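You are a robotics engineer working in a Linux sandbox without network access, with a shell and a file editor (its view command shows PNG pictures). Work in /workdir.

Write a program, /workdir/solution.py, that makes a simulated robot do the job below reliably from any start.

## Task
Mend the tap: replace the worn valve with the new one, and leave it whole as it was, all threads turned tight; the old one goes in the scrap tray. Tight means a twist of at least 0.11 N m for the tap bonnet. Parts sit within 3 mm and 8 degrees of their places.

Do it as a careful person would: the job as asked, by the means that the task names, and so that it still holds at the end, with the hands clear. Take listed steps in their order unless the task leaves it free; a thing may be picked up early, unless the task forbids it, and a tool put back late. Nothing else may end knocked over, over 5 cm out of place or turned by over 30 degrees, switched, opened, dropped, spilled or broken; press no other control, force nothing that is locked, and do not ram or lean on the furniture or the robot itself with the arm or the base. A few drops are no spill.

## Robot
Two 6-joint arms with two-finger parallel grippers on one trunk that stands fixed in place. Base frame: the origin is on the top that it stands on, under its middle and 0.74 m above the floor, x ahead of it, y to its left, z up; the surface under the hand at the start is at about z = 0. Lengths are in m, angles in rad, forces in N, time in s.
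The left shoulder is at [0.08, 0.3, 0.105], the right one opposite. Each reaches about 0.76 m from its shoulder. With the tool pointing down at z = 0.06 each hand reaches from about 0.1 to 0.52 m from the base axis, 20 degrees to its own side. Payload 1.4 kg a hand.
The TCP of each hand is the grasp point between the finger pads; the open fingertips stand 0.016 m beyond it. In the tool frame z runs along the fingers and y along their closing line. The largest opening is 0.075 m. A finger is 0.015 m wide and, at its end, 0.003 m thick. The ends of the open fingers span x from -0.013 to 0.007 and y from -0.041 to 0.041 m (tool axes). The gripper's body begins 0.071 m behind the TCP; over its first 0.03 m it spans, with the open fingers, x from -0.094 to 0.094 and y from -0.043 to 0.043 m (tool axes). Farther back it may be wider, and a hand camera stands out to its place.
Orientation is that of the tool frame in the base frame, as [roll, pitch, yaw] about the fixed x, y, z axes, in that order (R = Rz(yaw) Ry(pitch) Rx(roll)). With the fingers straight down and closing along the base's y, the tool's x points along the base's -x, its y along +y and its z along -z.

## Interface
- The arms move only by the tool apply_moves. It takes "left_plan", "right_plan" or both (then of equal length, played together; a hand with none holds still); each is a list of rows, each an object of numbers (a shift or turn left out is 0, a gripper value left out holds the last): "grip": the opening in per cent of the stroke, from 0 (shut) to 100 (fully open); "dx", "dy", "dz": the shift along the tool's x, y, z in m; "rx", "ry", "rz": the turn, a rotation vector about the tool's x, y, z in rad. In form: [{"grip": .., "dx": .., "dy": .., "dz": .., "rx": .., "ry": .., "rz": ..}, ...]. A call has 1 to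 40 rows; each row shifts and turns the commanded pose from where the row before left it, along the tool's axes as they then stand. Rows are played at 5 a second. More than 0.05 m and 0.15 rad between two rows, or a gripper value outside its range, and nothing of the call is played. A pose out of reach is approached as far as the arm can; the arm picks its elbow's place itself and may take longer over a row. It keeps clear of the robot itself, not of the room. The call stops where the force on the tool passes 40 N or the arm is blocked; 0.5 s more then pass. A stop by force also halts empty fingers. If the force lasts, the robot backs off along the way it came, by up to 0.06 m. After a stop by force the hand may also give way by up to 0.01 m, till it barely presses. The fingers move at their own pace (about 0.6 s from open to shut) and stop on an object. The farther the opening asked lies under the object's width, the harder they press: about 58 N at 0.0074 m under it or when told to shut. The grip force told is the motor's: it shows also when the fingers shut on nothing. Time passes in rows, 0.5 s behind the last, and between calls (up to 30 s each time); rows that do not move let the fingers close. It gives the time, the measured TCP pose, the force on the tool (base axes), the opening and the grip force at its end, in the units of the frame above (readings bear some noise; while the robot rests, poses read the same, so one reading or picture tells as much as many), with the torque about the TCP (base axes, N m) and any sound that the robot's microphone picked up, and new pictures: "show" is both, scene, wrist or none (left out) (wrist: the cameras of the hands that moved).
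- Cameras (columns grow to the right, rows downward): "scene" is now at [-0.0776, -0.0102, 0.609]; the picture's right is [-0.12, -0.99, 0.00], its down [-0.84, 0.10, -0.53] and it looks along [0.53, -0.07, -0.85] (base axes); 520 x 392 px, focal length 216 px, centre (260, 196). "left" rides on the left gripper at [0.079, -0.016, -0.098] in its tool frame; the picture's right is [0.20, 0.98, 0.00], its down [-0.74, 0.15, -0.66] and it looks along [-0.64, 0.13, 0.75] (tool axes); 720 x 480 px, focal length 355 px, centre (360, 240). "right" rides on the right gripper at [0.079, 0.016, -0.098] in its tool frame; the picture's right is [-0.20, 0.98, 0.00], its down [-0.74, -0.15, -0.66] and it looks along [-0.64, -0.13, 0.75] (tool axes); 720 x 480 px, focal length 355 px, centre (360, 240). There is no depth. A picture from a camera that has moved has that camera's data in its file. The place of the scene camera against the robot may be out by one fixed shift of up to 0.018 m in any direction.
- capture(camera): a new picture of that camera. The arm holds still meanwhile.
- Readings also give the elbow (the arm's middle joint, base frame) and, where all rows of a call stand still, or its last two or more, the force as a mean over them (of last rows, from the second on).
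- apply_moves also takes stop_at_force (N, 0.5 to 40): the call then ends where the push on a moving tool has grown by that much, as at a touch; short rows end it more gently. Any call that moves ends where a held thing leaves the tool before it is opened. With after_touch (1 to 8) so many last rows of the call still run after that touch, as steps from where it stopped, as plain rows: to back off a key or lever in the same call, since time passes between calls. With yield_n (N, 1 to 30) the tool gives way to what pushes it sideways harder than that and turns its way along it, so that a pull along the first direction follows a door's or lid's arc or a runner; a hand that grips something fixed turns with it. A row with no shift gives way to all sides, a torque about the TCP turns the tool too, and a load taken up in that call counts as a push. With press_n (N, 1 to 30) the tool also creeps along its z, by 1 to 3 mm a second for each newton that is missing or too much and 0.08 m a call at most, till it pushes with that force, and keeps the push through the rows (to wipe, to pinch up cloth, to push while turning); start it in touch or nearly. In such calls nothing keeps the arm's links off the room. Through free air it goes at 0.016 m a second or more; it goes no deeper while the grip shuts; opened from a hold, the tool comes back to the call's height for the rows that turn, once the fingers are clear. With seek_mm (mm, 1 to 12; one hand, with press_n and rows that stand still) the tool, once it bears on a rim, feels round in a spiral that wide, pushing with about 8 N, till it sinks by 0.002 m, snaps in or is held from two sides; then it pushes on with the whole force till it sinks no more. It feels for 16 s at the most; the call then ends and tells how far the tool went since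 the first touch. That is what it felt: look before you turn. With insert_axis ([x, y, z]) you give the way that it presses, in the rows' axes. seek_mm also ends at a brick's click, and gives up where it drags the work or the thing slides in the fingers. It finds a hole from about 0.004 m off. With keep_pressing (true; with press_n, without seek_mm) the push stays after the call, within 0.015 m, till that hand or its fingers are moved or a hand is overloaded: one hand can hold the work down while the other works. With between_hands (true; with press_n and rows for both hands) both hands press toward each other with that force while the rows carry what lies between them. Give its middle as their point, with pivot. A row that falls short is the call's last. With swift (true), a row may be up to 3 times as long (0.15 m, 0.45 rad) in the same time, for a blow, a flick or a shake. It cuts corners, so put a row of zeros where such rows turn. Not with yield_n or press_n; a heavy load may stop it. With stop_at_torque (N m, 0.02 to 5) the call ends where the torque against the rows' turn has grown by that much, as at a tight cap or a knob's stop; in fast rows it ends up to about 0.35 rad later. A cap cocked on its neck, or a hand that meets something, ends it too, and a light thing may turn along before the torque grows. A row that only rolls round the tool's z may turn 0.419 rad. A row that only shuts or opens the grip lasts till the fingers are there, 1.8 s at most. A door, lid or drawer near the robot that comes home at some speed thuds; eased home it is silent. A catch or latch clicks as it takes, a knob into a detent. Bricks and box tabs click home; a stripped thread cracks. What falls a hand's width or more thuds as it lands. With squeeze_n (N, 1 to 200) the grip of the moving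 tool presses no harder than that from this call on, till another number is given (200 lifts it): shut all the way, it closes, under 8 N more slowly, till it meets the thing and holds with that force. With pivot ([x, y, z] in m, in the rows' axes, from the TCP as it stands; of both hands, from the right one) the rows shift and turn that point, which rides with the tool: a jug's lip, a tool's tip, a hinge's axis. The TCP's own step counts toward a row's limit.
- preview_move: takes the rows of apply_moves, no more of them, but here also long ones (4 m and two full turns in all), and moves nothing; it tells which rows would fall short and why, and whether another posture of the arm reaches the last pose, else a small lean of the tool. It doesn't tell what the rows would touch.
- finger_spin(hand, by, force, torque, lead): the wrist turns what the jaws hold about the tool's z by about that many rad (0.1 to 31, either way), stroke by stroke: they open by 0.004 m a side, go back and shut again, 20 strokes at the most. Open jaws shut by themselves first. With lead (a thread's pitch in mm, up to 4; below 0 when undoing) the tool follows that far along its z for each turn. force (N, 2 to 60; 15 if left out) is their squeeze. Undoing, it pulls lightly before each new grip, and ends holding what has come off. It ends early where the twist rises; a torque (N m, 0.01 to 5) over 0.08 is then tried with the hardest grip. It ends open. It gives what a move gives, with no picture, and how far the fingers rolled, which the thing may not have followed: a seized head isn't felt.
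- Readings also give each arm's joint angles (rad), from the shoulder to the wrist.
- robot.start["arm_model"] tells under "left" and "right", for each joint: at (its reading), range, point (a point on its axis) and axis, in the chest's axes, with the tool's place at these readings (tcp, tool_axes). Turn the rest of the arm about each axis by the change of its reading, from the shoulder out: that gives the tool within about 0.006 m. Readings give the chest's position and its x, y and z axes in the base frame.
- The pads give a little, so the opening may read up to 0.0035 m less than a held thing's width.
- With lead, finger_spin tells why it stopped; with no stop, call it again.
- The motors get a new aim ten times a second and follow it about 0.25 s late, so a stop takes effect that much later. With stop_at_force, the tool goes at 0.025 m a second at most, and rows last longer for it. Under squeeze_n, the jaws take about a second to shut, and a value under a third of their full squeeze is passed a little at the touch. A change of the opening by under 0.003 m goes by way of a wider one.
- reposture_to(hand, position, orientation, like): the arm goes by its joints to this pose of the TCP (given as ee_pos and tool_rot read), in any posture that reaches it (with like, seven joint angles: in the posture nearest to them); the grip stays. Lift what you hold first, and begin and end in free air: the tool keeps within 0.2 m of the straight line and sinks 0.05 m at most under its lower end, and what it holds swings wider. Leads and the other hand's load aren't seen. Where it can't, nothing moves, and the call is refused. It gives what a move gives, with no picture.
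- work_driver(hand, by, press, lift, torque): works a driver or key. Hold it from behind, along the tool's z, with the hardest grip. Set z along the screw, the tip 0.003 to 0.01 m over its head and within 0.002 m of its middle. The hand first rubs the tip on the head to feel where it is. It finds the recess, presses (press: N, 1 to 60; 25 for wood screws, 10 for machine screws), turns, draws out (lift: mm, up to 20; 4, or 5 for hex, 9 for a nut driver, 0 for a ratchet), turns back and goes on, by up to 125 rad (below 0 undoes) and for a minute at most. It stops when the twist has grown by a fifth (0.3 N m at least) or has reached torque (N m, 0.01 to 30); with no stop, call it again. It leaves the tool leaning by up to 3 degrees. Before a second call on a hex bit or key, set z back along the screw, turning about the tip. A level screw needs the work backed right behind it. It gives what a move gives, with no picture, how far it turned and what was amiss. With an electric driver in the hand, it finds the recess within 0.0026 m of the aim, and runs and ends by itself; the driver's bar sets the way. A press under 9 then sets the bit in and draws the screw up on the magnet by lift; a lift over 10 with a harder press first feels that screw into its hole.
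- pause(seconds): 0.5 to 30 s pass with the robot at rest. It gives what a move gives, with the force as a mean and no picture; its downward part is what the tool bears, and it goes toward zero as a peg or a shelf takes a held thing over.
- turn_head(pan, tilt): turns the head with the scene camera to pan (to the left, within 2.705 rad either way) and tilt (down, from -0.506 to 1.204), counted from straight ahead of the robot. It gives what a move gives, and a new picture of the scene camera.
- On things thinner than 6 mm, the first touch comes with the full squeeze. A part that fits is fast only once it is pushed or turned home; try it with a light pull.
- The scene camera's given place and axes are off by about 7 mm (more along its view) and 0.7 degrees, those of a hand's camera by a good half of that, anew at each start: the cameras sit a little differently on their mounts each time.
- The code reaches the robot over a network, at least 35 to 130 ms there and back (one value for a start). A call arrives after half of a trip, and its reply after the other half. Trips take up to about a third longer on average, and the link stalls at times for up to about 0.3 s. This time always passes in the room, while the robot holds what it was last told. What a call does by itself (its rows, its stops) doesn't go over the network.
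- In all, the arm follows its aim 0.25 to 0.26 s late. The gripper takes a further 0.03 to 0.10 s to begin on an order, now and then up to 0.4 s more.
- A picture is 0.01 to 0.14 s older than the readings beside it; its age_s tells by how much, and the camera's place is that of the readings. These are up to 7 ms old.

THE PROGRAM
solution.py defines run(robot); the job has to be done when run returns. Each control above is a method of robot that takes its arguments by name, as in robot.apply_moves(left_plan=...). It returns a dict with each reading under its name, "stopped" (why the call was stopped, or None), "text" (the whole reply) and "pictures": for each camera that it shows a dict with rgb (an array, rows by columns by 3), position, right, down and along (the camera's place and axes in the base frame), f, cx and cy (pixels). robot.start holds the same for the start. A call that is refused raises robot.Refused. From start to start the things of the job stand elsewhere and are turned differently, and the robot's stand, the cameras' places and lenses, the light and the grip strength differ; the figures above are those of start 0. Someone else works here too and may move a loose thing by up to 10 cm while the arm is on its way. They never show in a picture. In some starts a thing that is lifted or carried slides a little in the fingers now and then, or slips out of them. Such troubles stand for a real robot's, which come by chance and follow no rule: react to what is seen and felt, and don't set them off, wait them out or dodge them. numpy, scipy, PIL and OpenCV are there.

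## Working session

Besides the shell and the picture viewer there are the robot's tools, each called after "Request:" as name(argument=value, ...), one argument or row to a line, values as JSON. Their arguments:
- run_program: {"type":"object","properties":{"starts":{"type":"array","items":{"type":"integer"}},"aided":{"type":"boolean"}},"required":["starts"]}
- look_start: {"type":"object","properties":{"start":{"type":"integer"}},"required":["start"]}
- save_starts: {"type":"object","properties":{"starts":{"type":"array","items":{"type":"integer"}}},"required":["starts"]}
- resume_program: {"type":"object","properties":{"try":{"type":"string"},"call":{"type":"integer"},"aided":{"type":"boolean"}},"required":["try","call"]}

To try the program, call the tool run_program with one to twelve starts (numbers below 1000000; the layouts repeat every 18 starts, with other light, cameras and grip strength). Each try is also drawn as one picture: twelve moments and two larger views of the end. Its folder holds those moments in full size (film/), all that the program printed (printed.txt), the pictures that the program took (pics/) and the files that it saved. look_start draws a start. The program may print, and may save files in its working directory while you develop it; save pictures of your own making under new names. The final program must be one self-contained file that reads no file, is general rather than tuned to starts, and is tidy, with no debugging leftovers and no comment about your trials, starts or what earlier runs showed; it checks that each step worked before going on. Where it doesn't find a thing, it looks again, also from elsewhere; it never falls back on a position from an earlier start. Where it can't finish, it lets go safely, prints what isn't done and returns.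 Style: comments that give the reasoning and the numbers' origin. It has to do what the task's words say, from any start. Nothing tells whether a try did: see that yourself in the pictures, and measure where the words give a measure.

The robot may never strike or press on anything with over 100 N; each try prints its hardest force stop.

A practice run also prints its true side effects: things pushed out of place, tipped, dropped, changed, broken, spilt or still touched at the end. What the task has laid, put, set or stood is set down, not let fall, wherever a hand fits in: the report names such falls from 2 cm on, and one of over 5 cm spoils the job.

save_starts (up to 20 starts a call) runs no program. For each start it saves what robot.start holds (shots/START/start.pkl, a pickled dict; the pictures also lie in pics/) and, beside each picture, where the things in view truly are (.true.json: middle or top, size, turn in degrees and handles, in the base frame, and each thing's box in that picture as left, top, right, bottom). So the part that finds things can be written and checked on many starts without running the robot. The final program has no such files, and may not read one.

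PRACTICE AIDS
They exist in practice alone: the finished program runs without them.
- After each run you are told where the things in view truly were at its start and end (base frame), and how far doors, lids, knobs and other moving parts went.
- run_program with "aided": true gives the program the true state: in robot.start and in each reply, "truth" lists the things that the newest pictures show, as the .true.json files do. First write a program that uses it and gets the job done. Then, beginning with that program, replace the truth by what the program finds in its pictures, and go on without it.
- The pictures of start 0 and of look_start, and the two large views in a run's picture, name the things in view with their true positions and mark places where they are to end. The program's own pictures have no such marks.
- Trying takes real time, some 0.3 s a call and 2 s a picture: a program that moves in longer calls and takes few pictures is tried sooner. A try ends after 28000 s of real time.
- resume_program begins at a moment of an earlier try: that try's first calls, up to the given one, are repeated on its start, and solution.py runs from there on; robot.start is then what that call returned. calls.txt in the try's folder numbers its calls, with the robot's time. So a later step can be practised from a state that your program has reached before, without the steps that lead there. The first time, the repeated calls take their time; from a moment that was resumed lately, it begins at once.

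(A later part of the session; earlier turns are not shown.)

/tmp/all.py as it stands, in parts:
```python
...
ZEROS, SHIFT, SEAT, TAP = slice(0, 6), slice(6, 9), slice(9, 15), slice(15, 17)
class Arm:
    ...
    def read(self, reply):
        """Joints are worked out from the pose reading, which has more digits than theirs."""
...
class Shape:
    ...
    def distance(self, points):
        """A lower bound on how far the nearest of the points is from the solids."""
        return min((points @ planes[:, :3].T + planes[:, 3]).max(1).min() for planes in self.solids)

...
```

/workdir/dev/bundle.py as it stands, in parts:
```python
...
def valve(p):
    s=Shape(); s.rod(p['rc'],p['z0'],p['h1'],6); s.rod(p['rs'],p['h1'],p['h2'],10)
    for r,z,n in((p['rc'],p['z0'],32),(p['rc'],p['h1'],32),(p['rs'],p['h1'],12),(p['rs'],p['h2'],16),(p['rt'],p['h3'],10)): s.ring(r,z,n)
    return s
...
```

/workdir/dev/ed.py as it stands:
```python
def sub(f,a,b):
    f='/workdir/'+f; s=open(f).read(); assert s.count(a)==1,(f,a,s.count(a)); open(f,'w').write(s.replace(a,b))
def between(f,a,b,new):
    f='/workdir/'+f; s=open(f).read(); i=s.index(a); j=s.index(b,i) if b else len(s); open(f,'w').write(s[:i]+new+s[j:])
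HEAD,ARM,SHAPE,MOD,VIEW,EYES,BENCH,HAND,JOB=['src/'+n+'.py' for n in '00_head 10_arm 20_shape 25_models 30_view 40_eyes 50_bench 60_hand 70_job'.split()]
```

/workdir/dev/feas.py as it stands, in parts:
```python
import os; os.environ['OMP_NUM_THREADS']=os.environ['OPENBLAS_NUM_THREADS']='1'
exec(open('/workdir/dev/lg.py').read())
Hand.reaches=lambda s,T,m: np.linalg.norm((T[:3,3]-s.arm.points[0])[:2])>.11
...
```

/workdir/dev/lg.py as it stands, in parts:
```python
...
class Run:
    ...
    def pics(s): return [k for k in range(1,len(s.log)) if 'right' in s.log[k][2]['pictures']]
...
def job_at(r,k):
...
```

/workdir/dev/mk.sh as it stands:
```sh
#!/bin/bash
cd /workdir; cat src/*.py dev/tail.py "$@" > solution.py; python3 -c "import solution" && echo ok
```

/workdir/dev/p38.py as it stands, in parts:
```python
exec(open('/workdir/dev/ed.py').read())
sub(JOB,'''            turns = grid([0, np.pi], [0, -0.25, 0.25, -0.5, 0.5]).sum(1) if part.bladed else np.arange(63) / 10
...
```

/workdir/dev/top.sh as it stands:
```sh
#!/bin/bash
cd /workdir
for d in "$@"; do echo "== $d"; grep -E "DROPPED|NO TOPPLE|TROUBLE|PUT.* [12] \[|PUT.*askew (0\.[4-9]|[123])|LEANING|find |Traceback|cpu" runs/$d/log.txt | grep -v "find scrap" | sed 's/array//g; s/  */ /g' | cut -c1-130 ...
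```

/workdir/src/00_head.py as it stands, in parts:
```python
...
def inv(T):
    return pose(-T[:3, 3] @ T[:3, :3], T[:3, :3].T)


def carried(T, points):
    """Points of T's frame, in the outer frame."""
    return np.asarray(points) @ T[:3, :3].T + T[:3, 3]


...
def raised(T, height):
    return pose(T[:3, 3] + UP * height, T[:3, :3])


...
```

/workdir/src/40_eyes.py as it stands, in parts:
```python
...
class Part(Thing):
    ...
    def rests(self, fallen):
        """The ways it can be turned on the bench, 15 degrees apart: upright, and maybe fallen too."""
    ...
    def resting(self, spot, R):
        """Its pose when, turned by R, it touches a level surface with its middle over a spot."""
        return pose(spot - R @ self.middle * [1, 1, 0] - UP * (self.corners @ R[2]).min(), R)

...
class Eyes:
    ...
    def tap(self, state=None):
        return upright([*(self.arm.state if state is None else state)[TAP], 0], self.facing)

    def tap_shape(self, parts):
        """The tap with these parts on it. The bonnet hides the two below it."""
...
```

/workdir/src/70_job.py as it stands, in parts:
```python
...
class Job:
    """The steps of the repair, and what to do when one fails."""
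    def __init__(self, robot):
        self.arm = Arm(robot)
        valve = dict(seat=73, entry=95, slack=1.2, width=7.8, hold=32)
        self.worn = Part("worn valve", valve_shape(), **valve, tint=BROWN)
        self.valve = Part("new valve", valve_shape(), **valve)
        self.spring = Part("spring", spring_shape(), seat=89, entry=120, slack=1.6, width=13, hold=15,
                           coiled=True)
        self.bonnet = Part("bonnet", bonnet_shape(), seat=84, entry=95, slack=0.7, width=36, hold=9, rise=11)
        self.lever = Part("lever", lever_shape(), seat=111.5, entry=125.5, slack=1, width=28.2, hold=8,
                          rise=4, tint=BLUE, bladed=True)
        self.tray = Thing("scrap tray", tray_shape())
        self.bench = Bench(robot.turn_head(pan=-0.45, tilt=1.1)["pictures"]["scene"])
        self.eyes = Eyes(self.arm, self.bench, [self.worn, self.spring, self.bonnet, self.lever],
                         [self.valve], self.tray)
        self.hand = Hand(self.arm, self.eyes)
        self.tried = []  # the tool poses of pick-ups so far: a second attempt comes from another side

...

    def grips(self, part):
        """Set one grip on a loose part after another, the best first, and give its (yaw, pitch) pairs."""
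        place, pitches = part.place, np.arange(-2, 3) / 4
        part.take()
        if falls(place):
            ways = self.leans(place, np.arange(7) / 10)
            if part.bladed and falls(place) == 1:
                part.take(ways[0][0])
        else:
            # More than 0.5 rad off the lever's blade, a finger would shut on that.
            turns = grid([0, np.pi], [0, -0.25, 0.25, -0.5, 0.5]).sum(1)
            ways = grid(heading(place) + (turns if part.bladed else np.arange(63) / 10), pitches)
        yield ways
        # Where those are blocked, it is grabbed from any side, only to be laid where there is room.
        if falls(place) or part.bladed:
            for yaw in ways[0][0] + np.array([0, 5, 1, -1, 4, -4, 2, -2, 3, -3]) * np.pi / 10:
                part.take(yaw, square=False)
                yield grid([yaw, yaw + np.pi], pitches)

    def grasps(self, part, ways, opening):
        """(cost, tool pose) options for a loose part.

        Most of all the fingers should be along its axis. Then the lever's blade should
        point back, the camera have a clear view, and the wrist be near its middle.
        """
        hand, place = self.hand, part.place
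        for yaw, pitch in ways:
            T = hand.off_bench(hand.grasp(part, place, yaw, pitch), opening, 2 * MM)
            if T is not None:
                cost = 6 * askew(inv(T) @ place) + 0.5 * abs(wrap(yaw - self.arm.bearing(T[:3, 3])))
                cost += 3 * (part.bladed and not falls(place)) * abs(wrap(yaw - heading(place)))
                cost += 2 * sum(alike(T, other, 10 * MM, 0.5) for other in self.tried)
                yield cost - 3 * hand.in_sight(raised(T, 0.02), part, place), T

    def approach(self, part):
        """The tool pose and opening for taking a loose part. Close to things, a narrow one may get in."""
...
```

View /tmp/l.png

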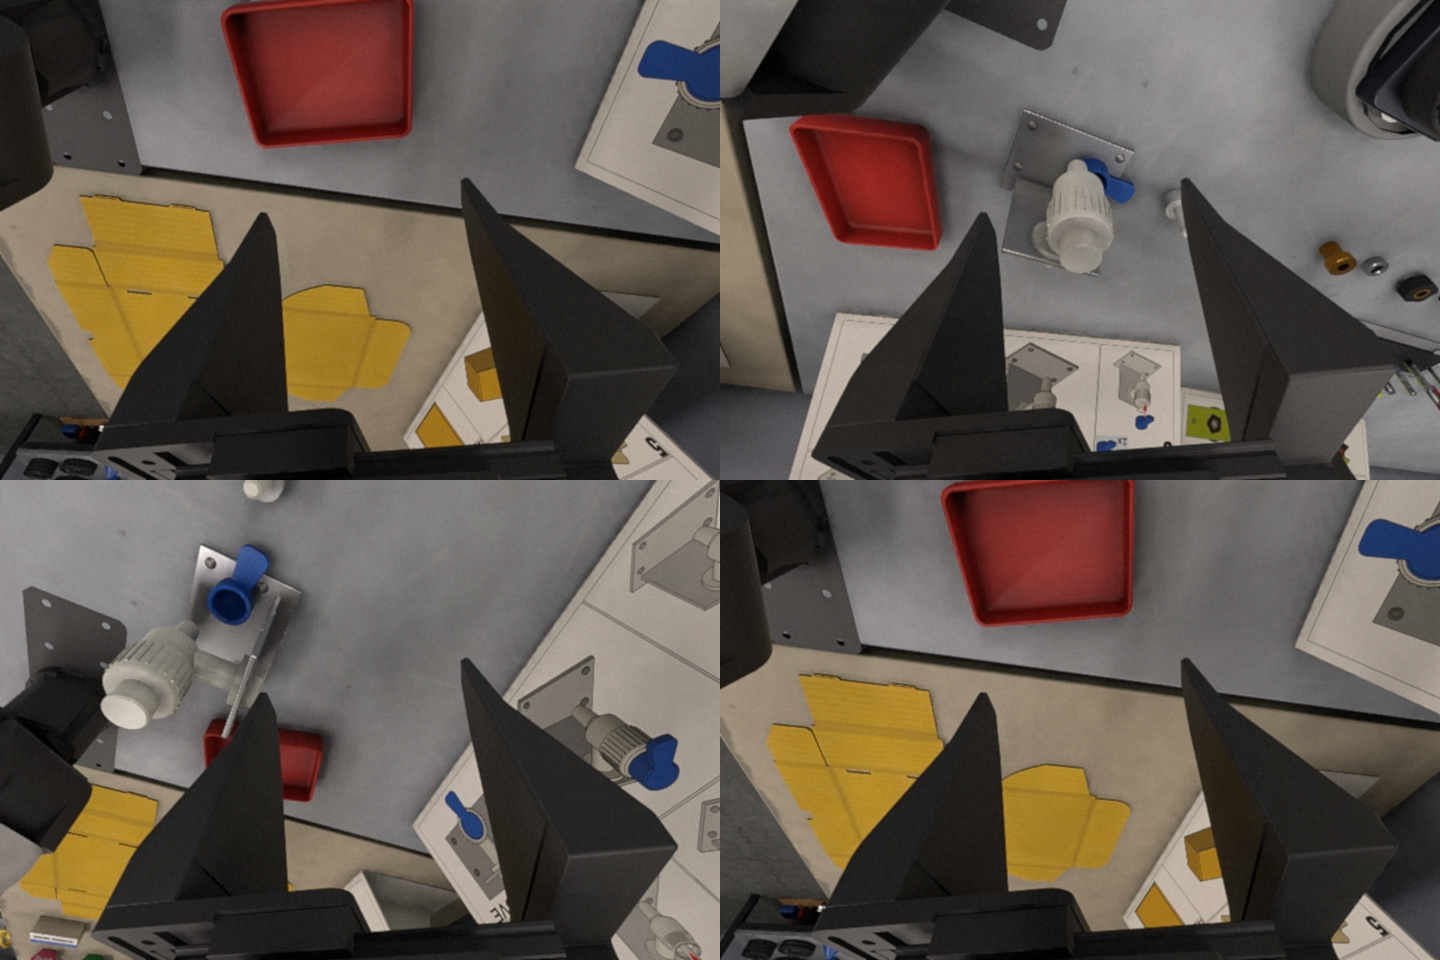

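```bash
cd /workdir; cat > dev/dead.py <<'E'
exec(open('/workdir/dev/lg.py').read())
mode=sys.argv[1]
r=Run('033_start2'); j,v=job_at(r,r.pics()[9])
j.hand.reaches=lambda T,m: np.linalg.norm((T[:3,3]-j.arm.points[0])[:2])>0.09
j.hand.in_sight=lambda *a: 1.0
j.search=lambda p: None
j.tray.place=None; j.valve.place=None
j.arm.state[:15]=0
src=open('/workdir/src/70_job.py').read()
if mode=='ext':
    import re,textwrap
    s=src[src.index('    def grips('):src.index('    def grasps(')].replace('np.arange(-2, 3) / 4','np.array([-.9,-.75,-.6,-.3,0,.3,.6,.75,.9])')
    exec(textwrap.dedent(s)); Job.grips=grips
rng=np.random.default_rng(0); t0=time.time(); res=[]
stacks={'lever':[j.worn,j.spring,j.bonnet],'bonnet':[j.worn,j.spring],'spring':[j.worn],'new valve':[]}
while time.time()-t0<500:
    p=[j.lever,j.bonnet,j.spring,j.valve][len(res)%4]
    j.eyes.stack[:]=stacks[p.name]
    j.arm.state[TAP]=rng.choice([.146,.196,.246]),rng.choice([-.16,-.21]); j.eyes.facing=0
    for t in j.eyes.parts: t.place=None
    while True:
        d=rng.uniform(.01,.09); a=rng.uniform(0,6.28); rs=p.rests(True); Rr=rs[rng.integers(len(rs))]
        spot=j.eyes.tap()[:3,3]+d*np.array([np.cos(a),np.sin(a),0]); T=p.resting(spot,Rr)
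        sh=j.eyes.tap_shape(j.eyes.stack); loc=carried(inv(j.eyes.tap()),carried(T,p.corners))
        if sh.distance(loc)<0: T=raised(T,.0031)
        if sh.distance(carried(inv(j.eyes.tap()),carried(T,p.corners)))>0: break
    p.place=T
    try: G,o=j.approach(p); ok=1+p.square
    except Trouble: ok=0
    res.append((len(res)%4,d,ok))
res=np.array(res)
for k,n in enumerate(stacks):
    print(mode,n,[ '%d-%d: %d/%d'%(lo*1000,lo*1000+20,(res[m,2]>0).sum(),m.sum()) for lo in (.01,.03,.05,.07) for m in [(res[:,0]==k)&(res[:,1]>=lo)&(res[:,1]<lo+.02)]])
E
export OMP_NUM_THREADS=1; (python3 dev/dead.py cur > /tmp/d1 2>&1 &) ; python3 dev/dead.py ext > /tmp/d2 2>&1; sleep 15; cat /tmp/d1 /tmp/d2
```

```text
cur lever ['10-30: 12/47', '30-50: 30/45', '50-70: 42/46', '70-90: 58/59']
cur bonnet ['10-30: 26/49', '30-50: 34/45', '50-70: 49/49', '70-90: 52/54']
cur spring ['10-30: 4/59', '30-50: 26/47', '50-70: 37/41', '70-90: 46/49']
cur new valve ['10-30: 12/40', '30-50: 41/51', '50-70: 40/45', '70-90: 56/60']
ext lever ['10-30: 21/44', '30-50: 32/38', '50-70: 41/44', '70-90: 54/55']
ext bonnet ['10-30: 35/45', '30-50: 37/41', '50-70: 46/46', '70-90: 47/49']
ext spring ['10-30: 7/57', '30-50: 24/43', '50-70: 34/36', '70-90: 43/45']
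ext new valve ['10-30: 22/38', '30-50: 41/48', '50-70: 35/38', '70-90: 53/57']
```

```bash
cd /workdir; cat > dev/p39.py <<'E'
exec(open('/workdir/dev/ed.py').read())
sub(JOB,'''        place, pitches = part.place, np.arange(-2, 3) / 4
''','''        # Beyond these pitches the fingers' backs or the camera would meet the bench.
        place, pitches = part.place, [-0.6, -0.45, -0.25, 0, 0.25, 0.5, 0.7, 0.9]
''')
E
python3 dev/p39.py; cat > dev/x_two.py <<'E'

_WHICH=lambda rng: [['spring','bonnet'],['spring','new valve'],['worn valve','bonnet'],['new valve','lever']][rng.integers(4)]
E
dev/mk.sh dev/x_top.py dev/x_two.py
```

```text
ok
```

Request:
run_program(
  starts=[0,3,6,7,10,14],
  aided=true,
)

```text
start 0: the program ran to its end; ended at 1396 s after 827 calls; force stops 0; side effects: none; picture: runs/034_start0/film.png
truly, at the start (base frame, m): new valve middle [0.359, -0.201, 0.024], turned 90.0 degrees; tap bonnet middle [0.246, -0.16, 0.104], turned -90.0 degrees; tap lever middle [0.233, -0.16, 0.12], turned -90.0 degrees; tap scrap top [0.143, -0.151, 0.004], turned -145.0 degrees; pulley frame middle [0.376, 0.36, 0.038], turned -90.0 degrees; cover plate middle [0.486, 0.36, 0.015], turned -90.0 degrees; cable guard middle [0.436, 0.16, 0.02], turned -90.0 degrees; rubber bumper middle [0.261, 0.325, 0.009], turned -90.0 degrees; star knob middle [0.261, 0.255, 0.009], turned -90.0 degrees; pulley wheel middle [0.346, 0.16, 0.01], turned -90.0 degrees; long spacer middle [0.261, 0.395, 0.02], turned -90.0 degrees; short spacer middle [0.256, 0.185, 0.005], turned -90.0 degrees; brass bush middle [0.256, 0.12, 0.014], turned -90.0 degrees; tap leaflet middle [0.543, -0.091, 0.133], turned -86.0 degrees; pulley leaflet middle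 [0.665, 0.36, 0.133], turned -90.0 degrees; yellow mailer left lid wing middle [0.364, -0.533, 0.002], turned to 0.0 degrees (shut 90.0, open 0.0)
truly, at the end (base frame, m): tap bonnet middle [0.246, -0.16, 0.104], turned 65.0 degrees; tap lever middle [0.233, -0.16, 0.12], turned -90.0 degrees; worn valve middle [0.149, -0.154, 0.028], turned -74.0 degrees; tap scrap top [0.143, -0.151, 0.004], turned -145.0 degrees; pulley frame middle [0.376, 0.36, 0.038], turned -90.0 degrees; cover plate middle [0.486, 0.36, 0.015], turned -90.0 degrees; cable guard middle [0.436, 0.16, 0.02], turned -90.0 degrees; rubber bumper middle [0.261, 0.325, 0.009], turned -90.0 degrees; star knob middle [0.261, 0.255, 0.009], turned -90.0 degrees; pulley wheel middle [0.346, 0.16, 0.01], turned -90.0 degrees; long spacer middle [0.261, 0.395, 0.02], turned -90.0 degrees; short spacer middle [0.256, 0.185, 0.005], turned -90.0 degrees; scrap tray middle [0.143, -0.151, 0.013], turned -145.0 degrees; brass bush middle [0.256, 0.12, 0.014], turned -90.0 degrees; pulley leaflet middle [0.665, 0.36, 0.133], turned -90.0 degrees; pulley wheel middle [0.346, 0.56, 0.01], turned -90.0 degrees
truly, parts that move: yellow mailer left lid wing turns from 90 (shut) to 0 (open) degrees: 0 at the start, 0 to 0 on the way, 0 at the end; yellow mailer left inner wall turns from 90 (shut) to 0 (open) degrees: 0 at the start, 0 to 0 on the way, 0 at the end; yellow mailer left wall top turns from 90 (shut) to 0 (open) degrees: 0 at the start, 0 to 0 on the way, 0 at the end; yellow mailer left back ear turns from 90 (shut) to 0 (open) degrees: 0 at the start, 0 to 0 on the way, 0 at the end
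Trying again, since the lever has left the fingers.
Trying again, since the new valve has left the fingers.
Trying again, since the new valve is out of reach.
Trying again, since the new valve is held awkwardly.
Trying again, since the new valve is held awkwardly.
Trying again, since a move ended early: stopped in row 11 (right hand): the held thing left the tool; the commanded pose is now the measured one.
Trying again, since the new valve is held awkwardly.
Trying again, since the lever is held awkwardly.
Trying again, since the lever is held awkwardly.
Trying again, since a move ended early: stopped in row 21 (right hand): the held thing left the tool; the commanded pose is now the measured one.
Trying again, since the lever is held awkwardly.
Trying again, since a move ended early: stopped in row 25 (right hand): the held thing left the tool; the commanded pose is now the measured one.
Trying again, since the lever was not where it had been.
Trying again, since the lever was not where it had been.
Trying again, since the lever is held awkwardly.
Trying again, since the lever is held awkwardly.
Trying again, since the lever does not snap on.
The tap is mended.

start 3: the program ran to its end; ended at 1078 s after 769 calls; force stops 0; side effects: none; picture: runs/034_start3/film.png
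truly, at the start (base frame, m): new valve middle [0.171, -0.144, 0.024], turned -166.0 degrees; tap bonnet middle [0.246, -0.16, 0.104], turned -90.0 degrees; tap lever middle [0.233, -0.16, 0.12], turned -90.0 degrees; tap scrap top [0.213, 0.002, 0.004], turned -61.0 degrees; pulley frame middle [0.376, 0.36, 0.038], turned -90.0 degrees; cover plate middle [0.486, 0.36, 0.015], turned -90.0 degrees; cable guard middle [0.436, 0.16, 0.02], turned -90.0 degrees; rubber bumper middle [0.261, 0.325, 0.009], turned -90.0 degrees; star knob middle [0.261, 0.255, 0.009], turned -90.0 degrees; pulley wheel middle [0.346, 0.16, 0.01], turned -90.0 degrees; tap leaflet middle [0.509, -0.141, 0.133], turned -75.0 degrees; long spacer middle [0.261, 0.395, 0.02], turned -90.0 degrees; short spacer middle [0.256, 0.185, 0.005], turned -90.0 degrees; brass bush middle [0.256, 0.12, 0.014], turned -90.0 degrees; yellow mailer left lid wing middle [0.364, -0.533, 0.002], turned to 0.0 degrees (shut 90.0, open 0.0); pulley leaflet middle [0.665, 0.36, 0.133], turned -90.0 degrees
truly, at the end (base frame, m): tap bonnet middle [0.246, -0.16, 0.104], turned 68.0 degrees; tap lever middle [0.39, -0.328, 0.009], turned -90.0 degrees; worn valve middle [0.22, -0.002, 0.028], turned -73.0 degrees; tap scrap top [0.213, 0.002, 0.004], turned -61.0 degrees; pulley frame middle [0.376, 0.36, 0.038], turned -90.0 degrees; cover plate middle [0.486, 0.36, 0.015], turned -90.0 degrees; cable guard middle [0.436, 0.16, 0.02], turned -90.0 degrees; rubber bumper middle [0.261, 0.325, 0.009], turned -90.0 degrees; star knob middle [0.261, 0.255, 0.009], turned -90.0 degrees; pulley wheel middle [0.346, 0.16, 0.01], turned -90.0 degrees; long spacer middle [0.261, 0.395, 0.02], turned -90.0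 degrees; short spacer middle [0.256, 0.185, 0.005], turned -90.0 degrees; brass bush middle [0.256, 0.12, 0.014], turned -90.0 degrees; tap leaflet middle [0.509, -0.141, 0.133], turned -75.0 degrees; pulley leaflet middle [0.665, 0.36, 0.133], turned -90.0 degrees; yellow mailer left lid wing middle [0.364, -0.533, 0.002], turned to 0.0 degrees (shut 90.0, open 0.0)
truly, parts that move: yellow mailer left lid wing turns from 90 (shut) to 0 (open) degrees: 0 at the start, 0 to 0 on the way, 0 at the end; yellow mailer left inner wall turns from 90 (shut) to 0 (open) degrees: 0 at the start, 0 to 0 on the way, 0 at the end; yellow mailer left wall top turns from 90 (shut) to 0 (open) degrees: 0 at the start, 0 to 0 on the way, 0 at the end; yellow mailer left back ear turns from 90 (shut) to 0 (open) degrees: 0 at the start, 0 to 0 on the way, 0 at the end; yellow mailer left outer wall turns from 90 (shut) to 0 (open) degrees: -0 at the start, -0 to -0 on the way, -0 at the end
Trying again, since the spring has left the fingers.
Trying again, since the new valve has left the fingers.
Trying again, since the new valve is held awkwardly.
Trying again, since the new valve is held awkwardly.
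Trying again, since the spring is held awkwardly.
Trying again, since a move ended early: stopped in row 9 (right hand): the held thing left the tool; the commanded pose is now the measured one.
Trying again, since the lever is held awkwardly.
Trying again, since the lever is held awkwardly.
Trying again, since the lever is held awkwardly.
Trying again, since the lever is held awkwardly.
Trying again, since the lever is held awkwardly.
Trying again, since the lever is held awkwardly.
Trying again, since the lever is held awkwardly.
Trying again, since the lever is held awkwardly.
Trying again, since the lever is held awkwardly.
Trying again, since the lever is held awkwardly.
Stopped, since the lever is held awkwardly. Not done: install the lever

start 6: the program ran to its end; ended at 596 s after 401 calls; force stops 0; side effects: none; picture: runs/034_start6/film.png
truly, at the start (base frame, m): new valve middle [0.192, -0.167, 0.024], turned 100.0 degrees; tap bonnet middle [0.246, -0.16, 0.104], turned -90.0 degrees; tap lever middle [0.233, -0.16, 0.12], turned -90.0 degrees; tap scrap top [0.15, -0.053, 0.004], turned 109.0 degrees; pulley frame middle [0.376, 0.36, 0.038], turned -90.0 degrees; cover plate middle [0.486, 0.36, 0.015], turned -90.0 degrees; cable guard middle [0.436, 0.16, 0.02], turned -90.0 degrees; rubber bumper middle [0.261, 0.325, 0.009], turned -90.0 degrees; star knob middle [0.261, 0.255, 0.009], turned -90.0 degrees; pulley wheel middle [0.346, 0.16, 0.01], turned -90.0 degrees; long spacer middle [0.261, 0.395, 0.02], turned -90.0 degrees; short spacer middle [0.256, 0.185, 0.005], turned -90.0 degrees; tap leaflet middle [0.557, -0.118, 0.133], turned -85.0 degrees; brass bush middle [0.256, 0.12, 0.014], turned -90.0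 degrees; yellow mailer left lid wing middle [0.364, -0.533, 0.002], turned to 0.0 degrees (shut 90.0, open 0.0); pulley leaflet middle [0.665, 0.36, 0.133], turned -90.0 degrees
truly, at the end (base frame, m): tap bonnet middle [0.246, -0.16, 0.104], turned 55.0 degrees; tap lever middle [0.233, -0.16, 0.12], turned -90.0 degrees; worn valve middle [0.156, -0.052, 0.028], turned -56.0 degrees; tap scrap top [0.15, -0.053, 0.004], turned 109.0 degrees; pulley frame middle [0.376, 0.36, 0.038], turned -90.0 degrees; cover plate middle [0.486, 0.36, 0.015], turned -90.0 degrees; cable guard middle [0.436, 0.16, 0.02], turned -90.0 degrees; rubber bumper middle [0.261, 0.325, 0.009], turned -90.0 degrees; star knob middle [0.261, 0.255, 0.009], turned -90.0 degrees; pulley wheel middle [0.346, 0.16, 0.01], turned -90.0 degrees; long spacer middle [0.261, 0.395, 0.02], turned -90.0 degrees; short spacer middle [0.256, 0.185, 0.005], turned -90.0 degrees; brass bush middle [0.256, 0.12, 0.014], turned -90.0 degrees; scrap tray middle [0.15, -0.053, 0.013], turned 109.0 degrees; pulley leaflet middle [0.665, 0.36, 0.133], turned -90.0 degrees; pulley wheel middle [0.346, 0.56, 0.01], turned -90.0 degrees
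truly, parts that move: yellow mailer left lid wing turns from 90 (shut) to 0 (open) degrees: 0 at the start, 0 to 0 on the way, 0 at the end; yellow mailer left inner wall turns from 90 (shut) to 0 (open) degrees: 0 at the start, 0 to 0 on the way, 0 at the end; yellow mailer left wall top turns from 90 (shut) to 0 (open) degrees: 0 at the start, 0 to 0 on the way, 0 at the end; yellow mailer left outer wall turns from 90 (shut) to 0 (open) degrees: -0 at the start, -0 to -0 on the way, -0 at the end
Trying again, since the spring has left the fingers.
Trying again, since the new valve has left the fingers.
The tap is mended.

start 7: the program ran to its end; ended at 678 s after 529 calls; force stops 0; side effects: none; picture: runs/034_start7/film.png
truly, at the start (base frame, m): new valve middle [0.139, -0.251, 0.024], turned -161.0 degrees; tap bonnet middle [0.246, -0.16, 0.104], turned -90.0 degrees; tap lever middle [0.233, -0.16, 0.12], turned -90.0 degrees; tap scrap top [0.23, 0.004, 0.004], turned 74.0 degrees; pulley frame middle [0.376, 0.36, 0.038], turned -90.0 degrees; cover plate middle [0.486, 0.36, 0.015], turned -90.0 degrees; cable guard middle [0.436, 0.16, 0.02], turned -90.0 degrees; rubber bumper middle [0.261, 0.325, 0.009], turned -90.0 degrees; star knob middle [0.261, 0.255, 0.009], turned -90.0 degrees; pulley wheel middle [0.346, 0.16, 0.01], turned -90.0 degrees; long spacer middle [0.261, 0.395, 0.02], turned -90.0 degrees; short spacer middle [0.256, 0.185, 0.005], turned -90.0 degrees; brass bush middle [0.256, 0.12, 0.014], turned -90.0 degrees; tap leaflet middle [0.578, -0.114, 0.133], turned -107.0 degrees; yellow mailer left lid wing middle [0.364, -0.533, 0.002], turned to 0.0 degrees (shut 90.0, open 0.0); pulley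 leaflet middle [0.665, 0.36, 0.133], turned -90.0 degrees
truly, at the end (base frame, m): tap bonnet middle [0.246, -0.16, 0.104], turned 31.0 degrees; tap lever middle [0.233, -0.16, 0.12], turned -90.0 degrees; worn valve middle [0.234, 0.003, 0.028], turned -73.0 degrees; tap scrap top [0.23, 0.004, 0.004], turned 74.0 degrees; pulley frame middle [0.376, 0.36, 0.038], turned -90.0 degrees; cover plate middle [0.486, 0.36, 0.015], turned -90.0 degrees; cable guard middle [0.436, 0.16, 0.02], turned -90.0 degrees; rubber bumper middle [0.261, 0.325, 0.009], turned -90.0 degrees; star knob middle [0.261, 0.255, 0.009], turned -90.0 degrees; pulley wheel middle [0.346, 0.16, 0.01], turned -90.0 degrees; long spacer middle [0.261, 0.395, 0.02], turned -90.0 degrees; short spacer middle [0.256, 0.185, 0.005], turned -90.0 degrees; brass bush middle [0.256, 0.12, 0.014], turned -90.0 degrees; scrap tray middle [0.23, 0.004, 0.013], turned 74.0 degrees; pulley leaflet middle [0.665, 0.36, 0.133], turned -90.0 degrees; pulley wheel middle [0.346, 0.56, 0.01], turned -90.0 degrees
truly, parts that move: yellow mailer left lid wing turns from 90 (shut) to 0 (open) degrees: 0 at the start, 0 to 0 on the way, 0 at the end; yellow mailer left inner wall turns from 90 (shut) to 0 (open) degrees: 0 at the start, 0 to 0 on the way, 0 at the end; yellow mailer left wall top turns from 90 (shut) to 0 (open) degrees: 0 at the start, 0 to 0 on the way, 0 at the end; yellow mailer left outer wall turns from 90 (shut) to 0 (open) degrees: -0 at the start, -0 to -0 on the way, -0 at the end; yellow mailer left back ear turns from 90 (shut) to 0 (open) degrees: 0 at the start, 0 to 0 on the way, 0 at the end
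Trying again, since a move ended early: out of reach.
Trying again, since the new valve has left the fingers.
Trying again, since the new valve is held awkwardly.
The tap is mended.

start 10: the program ran to its end; ended at 807 s after 628 calls; force stops 0; side effects: none; picture: runs/034_start10/film.png
truly, at the start (base frame, m): new valve middle [0.108, -0.102, 0.024], turned 140.0 degrees; tap bonnet middle [0.196, -0.16, 0.104], turned -90.0 degrees; tap lever middle [0.183, -0.16, 0.12], turned -90.0 degrees; tap scrap top [0.247, -0.292, 0.004], turned -65.0 degrees; cover plate middle [0.436, 0.36, 0.015], turned -90.0 degrees; scrap tray middle [0.247, -0.292, 0.013], turned -65.0 degrees; pulley frame middle [0.326, 0.36, 0.038], turned -90.0 degrees; cable guard middle [0.386, 0.16, 0.02], turned -90.0 degrees; pulley wheel middle [0.296, 0.16, 0.01], turned -90.0 degrees; rubber bumper middle [0.211, 0.325, 0.009], turned -90.0 degrees; star knob middle [0.211, 0.255, 0.009], turned -90.0 degrees; pulley leaflet middle [0.615, 0.36, 0.133], turned -90.0 degrees; tap leaflet middle [0.471, -0.13, 0.133], turned -101.0 degrees; short spacer middle [0.206, 0.185, 0.005], turned -90.0 degrees; yellow mailer left inner wall middle [0.141, -0.453, 0.002], turned to 0.0 degrees (shut 90.0, open 0.0); yellow mailer left back ear middle [0.226, -0.519, 0.002], turned to 0.0 degrees (shut 90.0, open 0.0)
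truly, at the end (base frame, m): tap bonnet middle [0.196, -0.16, 0.104], turned 63.0 degrees; tap lever middle [0.183, -0.16, 0.12], turned -90.0 degrees; worn valve middle [0.247, -0.29, 0.028], turned -88.0 degrees; tap scrap top [0.247, -0.292, 0.004], turned -65.0 degrees; cover plate middle [0.436, 0.36, 0.015], turned -90.0 degrees; pulley frame middle [0.326, 0.36, 0.038], turned -90.0 degrees; cable guard middle [0.386, 0.16, 0.02], turned -90.0 degrees; pulley wheel middle [0.296, 0.16, 0.01], turned -90.0 degrees; rubber bumper middle [0.211, 0.325, 0.009], turned -90.0 degrees; star knob middle [0.211, 0.255, 0.009], turned -90.0 degrees; pulley leaflet middle [0.615, 0.36, 0.133], turned -90.0 degrees; long spacer middle [0.211, 0.395, 0.02], turned -90.0 degrees; short spacer middle [0.206, 0.185, 0.005], turned -90.0 degrees; scrap tray middle [0.247, -0.292, 0.013], turned -65.0 degrees; brass bush middle [0.207, 0.122, 0.014], turned -90.0 degrees; pulley wheel middle [0.296, 0.56, 0.01], turned -90.0 degrees
truly, parts that move: yellow mailer left inner wall turns from 90 (shut) to 0 (open) degrees: 0 at the start, 0 to 0 on the way, 0 at the end; yellow mailer left back ear turns from 90 (shut) to 0 (open) degrees: 0 at the start, 0 to 0 on the way, 0 at the end; yellow mailer left outer wall turns from 90 (shut) to 0 (open) degrees: -0 at the start, -0 to -0 on the way, -0 at the end
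Trying again, since the spring has left the fingers.
Trying again, since the new valve has left the fingers.
Trying again, since the new valve is held awkwardly.
Trying again, since the spring is held awkwardly.
Trying again, since the spring is held awkwardly.
The tap is mended.

start 14: the program ran to its end; ended at 770 s after 467 calls; force stops 0; side effects: none; picture: runs/034_start14/film.png
truly, at the start (base frame, m): new valve middle [0.342, -0.068, 0.024], turned 121.0 degrees; tap bonnet middle [0.246, -0.16, 0.104], turned -90.0 degrees; tap lever middle [0.233, -0.16, 0.12], turned -90.0 degrees; tap scrap top [0.176, -0.028, 0.004], turned -174.0 degrees; pulley frame middle [0.376, 0.36, 0.038], turned -90.0 degrees; cover plate middle [0.486, 0.36, 0.015], turned -90.0 degrees; cable guard middle [0.436, 0.16, 0.02], turned -90.0 degrees; rubber bumper middle [0.261, 0.325, 0.009], turned -90.0 degrees; star knob middle [0.261, 0.255, 0.009], turned -90.0 degrees; pulley wheel middle [0.346, 0.16, 0.01], turned -90.0 degrees; long spacer middle [0.261, 0.395, 0.02], turned -90.0 degrees; tap leaflet middle [0.525, -0.123, 0.133], turned -78.0 degrees; short spacer middle [0.256, 0.185, 0.005], turned -90.0 degrees; brass bush middle [0.256, 0.12, 0.014], turned -90.0 degrees; yellow mailer left lid wing middle [0.364, -0.533, 0.002], turned to 0.0 degrees (shut 90.0, open 0.0); pulley leaflet middle [0.665, 0.36, 0.133], turned -90.0 degrees
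truly, at the end (base frame, m): tap bonnet middle [0.246, -0.16, 0.104], turned 73.0 degrees; tap lever middle [0.233, -0.16, 0.12], turned -90.0 degrees; worn valve middle [0.178, -0.029, 0.028], turned -55.0 degrees; tap scrap top [0.176, -0.028, 0.004], turned -174.0 degrees; pulley frame middle [0.376, 0.36, 0.038], turned -90.0 degrees; cover plate middle [0.486, 0.36, 0.015], turned -90.0 degrees; cable guard middle [0.436, 0.16, 0.02], turned -90.0 degrees; rubber bumper middle [0.261, 0.325, 0.009], turned -90.0 degrees; star knob middle [0.261, 0.255, 0.009], turned -90.0 degrees; pulley wheel middle [0.346, 0.16, 0.01], turned -90.0 degrees; long spacer middle [0.261, 0.395, 0.02], turned -90.0 degrees; short spacer middle [0.256, 0.185, 0.005], turned -90.0 degrees; brass bush middle [0.256, 0.12, 0.014], turned -90.0 degrees; scrap tray middle [0.176, -0.028, 0.013], turned -174.0 degrees; pulley leaflet middle [0.665, 0.36, 0.133], turned -90.0 degrees; pulley wheel middle [0.346, 0.56, 0.01], turned -90.0 degrees
truly, parts that move: yellow mailer left lid wing turns from 90 (shut) to 0 (open) degrees: 0 at the start, 0 to 0 on the way, 0 at the end; yellow mailer left inner wall turns from 90 (shut) to 0 (open) degrees: 0 at the start, 0 to 0 on the way, 0 at the end; yellow mailer left wall top turns from 90 (shut) to 0 (open) degrees: 0 at the start, 0 to 0 on the way, 0 at the end; yellow mailer left back ear turns from 90 (shut) to 0 (open) degrees: 0 at the start, 0 to 0 on the way, 0 at the end; yellow mailer left outer wall turns from 90 (shut) to 0 (open) degrees: -0 at the start, -0 to -0 on the way, -0 at the end; yellow mailer left front ear turns from 90 (shut) to 0 (open) degrees: -0 at the start, -0 to -0 on the way, -0 at the end
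Trying again, since the spring has left the fingers.
Trying again, since the new valve has left the fingers.
Trying again, since the new valve is held awkwardly.
Trying again, since the spring is held awkwardly.
Trying again, since the lever was not where it had been.
The tap is mended.
```

```bash
cd /workdir; dev/top.sh 034_start3 | tail -32; dev/top.sh 034_start0 | grep -v "awkwardly" | tail -32; dev/top.sh 034_start7 | head -8;  grep -B6 -A6 "ended early: out of" runs/034_start7/log.txt | cut -c1-260 | head -30; grep -B3 -A1 "lever was not where" runs/034_start14/log.txt | cut -c1-160
```

```text
[490] PUT lever 0 [ 400. -330. 0.] askew 0.48 lean 0.48 roll 0.38
[512] LEANING lever square 0.0281 askew 0.50 lean 0.50 roll 0.39
[514] TROUBLE the lever is held awkwardly
[515] PUT lever 0 [ 400. -330. 0.] askew 0.49 lean 0.49 roll 0.38
[541] LEANING lever square 0.0281 askew 0.51 lean 0.50 roll 0.38
[543] TROUBLE the lever is held awkwardly
[544] PUT lever 0 [ 400. -330. 0.] askew 0.49 lean 0.49 roll 0.37
[567] LEANING lever square 0.0277 askew 0.70 lean 0.70 roll -0.12
[569] TROUBLE the lever is held awkwardly
[570] PUT lever 0 [ 400. -330. 0.] askew 0.70 lean 0.70 roll 0.07
[592] LEANING lever square 0.0281 askew 0.51 lean 0.50 roll 0.40
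[594] TROUBLE the lever is held awkwardly
[595] PUT lever 0 [ 400. -330. 0.] askew 0.49 lean 0.49 roll 0.38
[617] LEANING lever square 0.0281 askew 0.52 lean 0.50 roll 1.00
[619] TROUBLE the lever is held awkwardly
[620] PUT lever 0 [ 400. -330. 0.] askew 0.47 lean 0.47 roll 0.25
[642] LEANING lever square 0.0281 askew 0.72 lean 0.70 roll -0.20
[644] TROUBLE the lever is held awkwardly
[645] PUT lever 0 [ 400. -330. 0.] askew 0.71 lean 0.71 roll 0.08
[674] LEANING lever square 0.0277 askew 0.70 lean 0.70 roll -0.17
[676] TROUBLE the lever is held awkwardly
[677] PUT lever 0 [ 400. -330. 0.] askew 0.72 lean 0.72 roll 0.14
[700] LEANING lever square 0.0281 askew 0.51 lean 0.50 roll 0.40
[702] TROUBLE the lever is held awkwardly
[703] PUT lever 0 [ 400. -330. 0.] askew 0.49 lean 0.49 roll 0.38
[726] LEANING lever square 0.0277 askew 0.70 lean 0.70 roll 0.91
[728] TROUBLE the lever is held awkwardly
[729] PUT lever 0 [ 400. -330. 0.] askew 0.68 lean 0.68 roll 0.29
[752] LEANING lever square 0.0277 askew 0.50 lean 0.50 roll 0.36
[754] TROUBLE the lever is held awkwardly
[755] PUT lever 0 [ 400. -330. 0.] askew 0.49 lean 0.49 roll 0.35
[769] cpu 166 pics 173
[188] TROUBLE the new valve is out of reach
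[198] LEANING new valve square 0.008 askew 1.80 lean 0.02 roll -1.52
[225] PUT new valve 1 [ 390. -320. 0.] askew 1.78 lean 0.01 roll -1.35
[239] find new valve (([ 387.8, -295. , 10.3]), 1, ([ 1.6, -9.9, -0.1]))
[254] LEANING new valve square 0.0081 askew 1.06 lean 0.55 roll 1.80
[257] PUT new valve 0 [ 400. -330. 0.] askew 1.04 lean 0.84 roll -1.85
[258] TROUBLE a move ended early: stopped in row 11 (right hand): the held thing left the tool; the commanded pose is now the meas
[272] find new valve (([ 390.1, -315. , 10.5]), 1, ([ 1.6, -9.9, 0. ]))
[281] LEANING new valve square 0.0081 askew 1.17 lean 0.37 roll 1.87
[284] PUT new valve 0 [ 400. -330. 0.] askew 1.17 lean 0.87 roll -1.86
[298] find new valve (([ 399.5, -340. , -0.4]), 0, ([-0., 0., 10.]))
[470] LEANING lever square 0.0279 askew 0.60 lean 0.61 roll -1.86
[473] PUT lever 0 [ 400. -330. 0.] askew 0.61 lean 0.61 roll -1.74
[500] TROUBLE a move ended early: stopped in row 21 (right hand): the held thing left the tool; the commanded pose is now the meas
[514] find lever (([ 337.2, -208. , 16.3]), 2, ([ 0.2, 0.1, -10. ]))
[530] LEANING lever square 0.0281 askew 2.65 lean 0.44 roll -1.31
[601] PUT lever 0 [ 370. -330. 0.] askew 2.65 lean 0.96 roll 1.45
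[602] TROUBLE a move ended early: stopped in row 25 (right hand): the held thing left the tool; the commanded pose is now the meas
[632] find lever (([ 419.8, -264.3, 14.2]), 1, ([-1.8, 9.8, -0.8]))
[659] find lever (([ 420.6, -264.3, 14.1]), 1, ([-1.9, 9.8, -0.9]))
[659] TROUBLE the lever was not where it had been
[687] find lever (([ 420.6, -264.7, 14.3]), 1, ([-1.5, 9.8, -1.5]))
[687] TROUBLE the lever was not where it had been
[698] LEANING lever ANY 0.0162 askew 1.67 lean 0.68 roll 0.04
[707] PUT lever 1 [ 400. -330. 0.] askew 1.61 lean 0.67 roll 0.74
[721] find lever (([ 406.2, -340.9, 14. ]), 1, ([-6.1, 7.9, 0. ]))
[737] LEANING lever square 0.0535 askew 0.96 lean 0.61 roll -0.88
[740] PUT lever 0 [ 400. -330. 0.] askew 0.94 lean 0.38 roll 1.84
[773] find lever (([ 393.4, -323.1, -0.2]), 0, ([-0., -0., 10.]))
[783] LEANING lever square 0.0281 askew 0.50 lean 0.50 roll 0.50
[799] TROUBLE the lever does not snap on
[827] cpu 410 pics 192
== 034_start7
[6] find new valve (([ 139.6, -254.2, 0. ]), 0, ([ 0.1, 0. , 10. ]))
[25] NO TOPPLE
[186] TROUBLE a move ended early: out of reach
[285] DROPPED new valve [ 320. -250. 59.5] 1.10
[288] TROUBLE the new valve has left the fingers
[304] find new valve (([ 323.3, -251.9, 9.6]), 1, ([-8.9, -4.5, 0.4]))
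[314] LEANING new valve square 0.0075 askew 0.94 lean 0.59 roll 0.38
[131] pick_up new valve t=242
[183]    cal tap 1 0.67 [-0.4  0.4 -0.5  0.9 -0.6 -0.5]
[183]    see new valve 1 0.77 [ 1.6  0.9  1.5  1.1 -6.1 -0.2] [ 141.6 -253.3    0.6]
[185]    cal tap 1 0.45 [-0.1 -0.1 -0.1 -0.3  0.1 -0.6]
[185]    see new valve 1 0.58 [-0.2 -0.2  0.7  0.1 -0.7  0.3] [ 141.6 -253.5    0.9]
[186]   ! apply_moves persist>install>pick_up>move>follow>play | None | right hand out of reach, approached as far as the arm can: row 3 (row 3: the arm would meet the robot's body; short by 0.006 m and 0.0 rad)
[186] TROUBLE a move ended early: out of reach
[186] recover new valve t=261
[186] free_hand new valve t=261
[187] pick_up new valve t=264
[272]    cal tap 1 0.59 [-1.9 -0.7 -0.6  3.4  0.5 -1.2]
[272]    see new valve 1 0.73 [-2.1  0.1  2.3 -1.1 -0.1  0.7] [ 139.6 -253.4    2.6]
[274]    cal tap 1 0.58 [-0.9 -1.2 -0.9  4.5 -0.4 -2.4]
[421]    cal tap 1 0.62 [ 0.5 -0.6 -0.3  1.   0.  -0.5]
[423]    cal tap 1 0.63 [-0.8  1.1 -0.8  0.4 -1.4  0.5]
[427]    find lever (array([ 246.1, -355.9,   -0.4]), 0, array([-0.,  0., 10.]))
[427] TROUBLE the lever was not where it had been
[427] recover lever t=719
```

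```bash
cd /workdir; sed -n '/^\[783\]/,$p' runs/034_start0/log.txt | grep -v "cal " | cut -c1-170 | head -32; grep -E "see lever|find lever" runs/034_start14/log.txt | cut -c1-150|head -5;  sed -n '/^\[632\]/,/^\[660\]/p' runs/034_start0/log.txt | grep -v "cal " | cut -c1-170 | head
```

```text
[783]    close lever 0.0281 [ 3.1  0.  19. ]
[783]    LEANING lever square 0.0281 askew 0.50 lean 0.50 roll 0.50
[785]    held 1 0.53 [-0.8  0.  19.9] [-230.8    0.8] -1.7
[785] snap_on lever t=1341
[785] lead_in lever t=1341
[787]    held 1 0.59 [-0.7  0.  19.7] [-228.7    4.1] -1.4
[789]    held 1 0.53 [ 0.5  0.  20.6] [-199.7   -0.1] -7.7
[792]    trim 3 [ 0.3  0.1 -0.5] [  2.4 -31.1 104.7]
[793]    dip [-0.4 -0.1 -3.4]
[796]    lower [  2.9   0.1  -2.9   2.4 -10.6   1.6] [2.5, 0.7, 4.0]
[797]    lower [  2.8   0.3  -3.4   6.5 -17.2   0.7] [1.1, 0.7, 7.0]
[798]    lower [  2.6   0.3  -3.5  12.6 -23.9   2.7] [1.2, -0.2, 11.0]
[799]    lower [  2.7   0.3  -3.7  20.9 -36.    3.3] [-1.1, -2.3, 13.7]
[799] TROUBLE the lever does not snap on
[799] recover lever t=1363
[799] free_hand lever t=1363
[802] see_on_tap lever t=1366
[804]    on_tap lever (np.float64(0.0), np.float64(2.2))
[804] take_off lever t=1368
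[809]    trim 1 [ 0.4 -0.5 -0.8] [-1.2  1.6 -9.7]
[810]    close lever 0.028 [-1.1  0.  18.1]
[813]    held 1 0.80 [-1.1 -0.1 17.7] [11.9  0.7] -1.0
[813] snap_on lever t=1378
[813] lead_in lever t=1378
[815]    held 1 0.78 [-1.1 -0.1 17.6] [10.4 -0.5] -0.9
[817]    held 1 0.80 [-1.1 -0.1 17.6] [10.9 -0.6] -0.9
[817]    trim 0 [-0.2 -0.1  1.1] [-2.9  4.7 -1.5]
[818]    dip [ 0.3  0.5 -2.3]
[821]   ! apply_moves persist>install>snap_on>g>lead_in>lower>move>follow>play | None | heard: snap
[821]    lower [  0.6  -0.2  -1.6   6.2 -10.3  -3.2] [1.0, 0.9, 2.1]
[822]    lower [  0.7  -0.3  -2.    6.2 -12.3  -3.4] [0.5, -0.9, 7.7]
[824] see_on_tap lever t=1392
[34]    see lever 1 0.78 [ 0.1  0.3 -0.   6.4 -7.3 -1.9] [ 270.2 -270.2   -0.1]
[416]    see lever 1 0.84 [ 0.8 -0.1 -0.8 -1.8  0.  -2.3] [ 270.7 -270.2   -0.2]
[418]    see lever 0 0.01 [ -0.    0.    0.1  -0.1  -0.  -88.9] [ 270.7 -270.2   -0.2]
[427]    find lever (array([ 246.1, -355.9,   -0.4]), 0, array([-0.,  0., 10.]))
[432]    see lever 1 0.82 [ 0.3 -0.2 -0.2  5.  -2.9 47.8] [ 246.3 -356.1   -0.5]
[632]    find lever (array([ 419.8, -264.3,   14.2]), 1, array([-1.8,  9.8, -0.8]))
[632] pick_up lever t=985
[636]    see lever 1 0.50 [  1.1   0.6  -0.5 -21.3  15.6 -23.7] [ 420.5 -263.6   14. ]
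[638]    see lever 0 0.27 [ 1.3  0.6 -1.  -2.6 23.7 -0.6] [ 420.5 -263.6   14. ]
[638] search lever t=994
[659]    find lever (array([ 420.6, -264.3,   14.1]), 1, array([-1.9,  9.8, -0.9]))
[659] TROUBLE the lever was not where it had been
[659] recover lever t=1054
[659] free_hand lever t=1054
[660] pick_up lever t=1056
```

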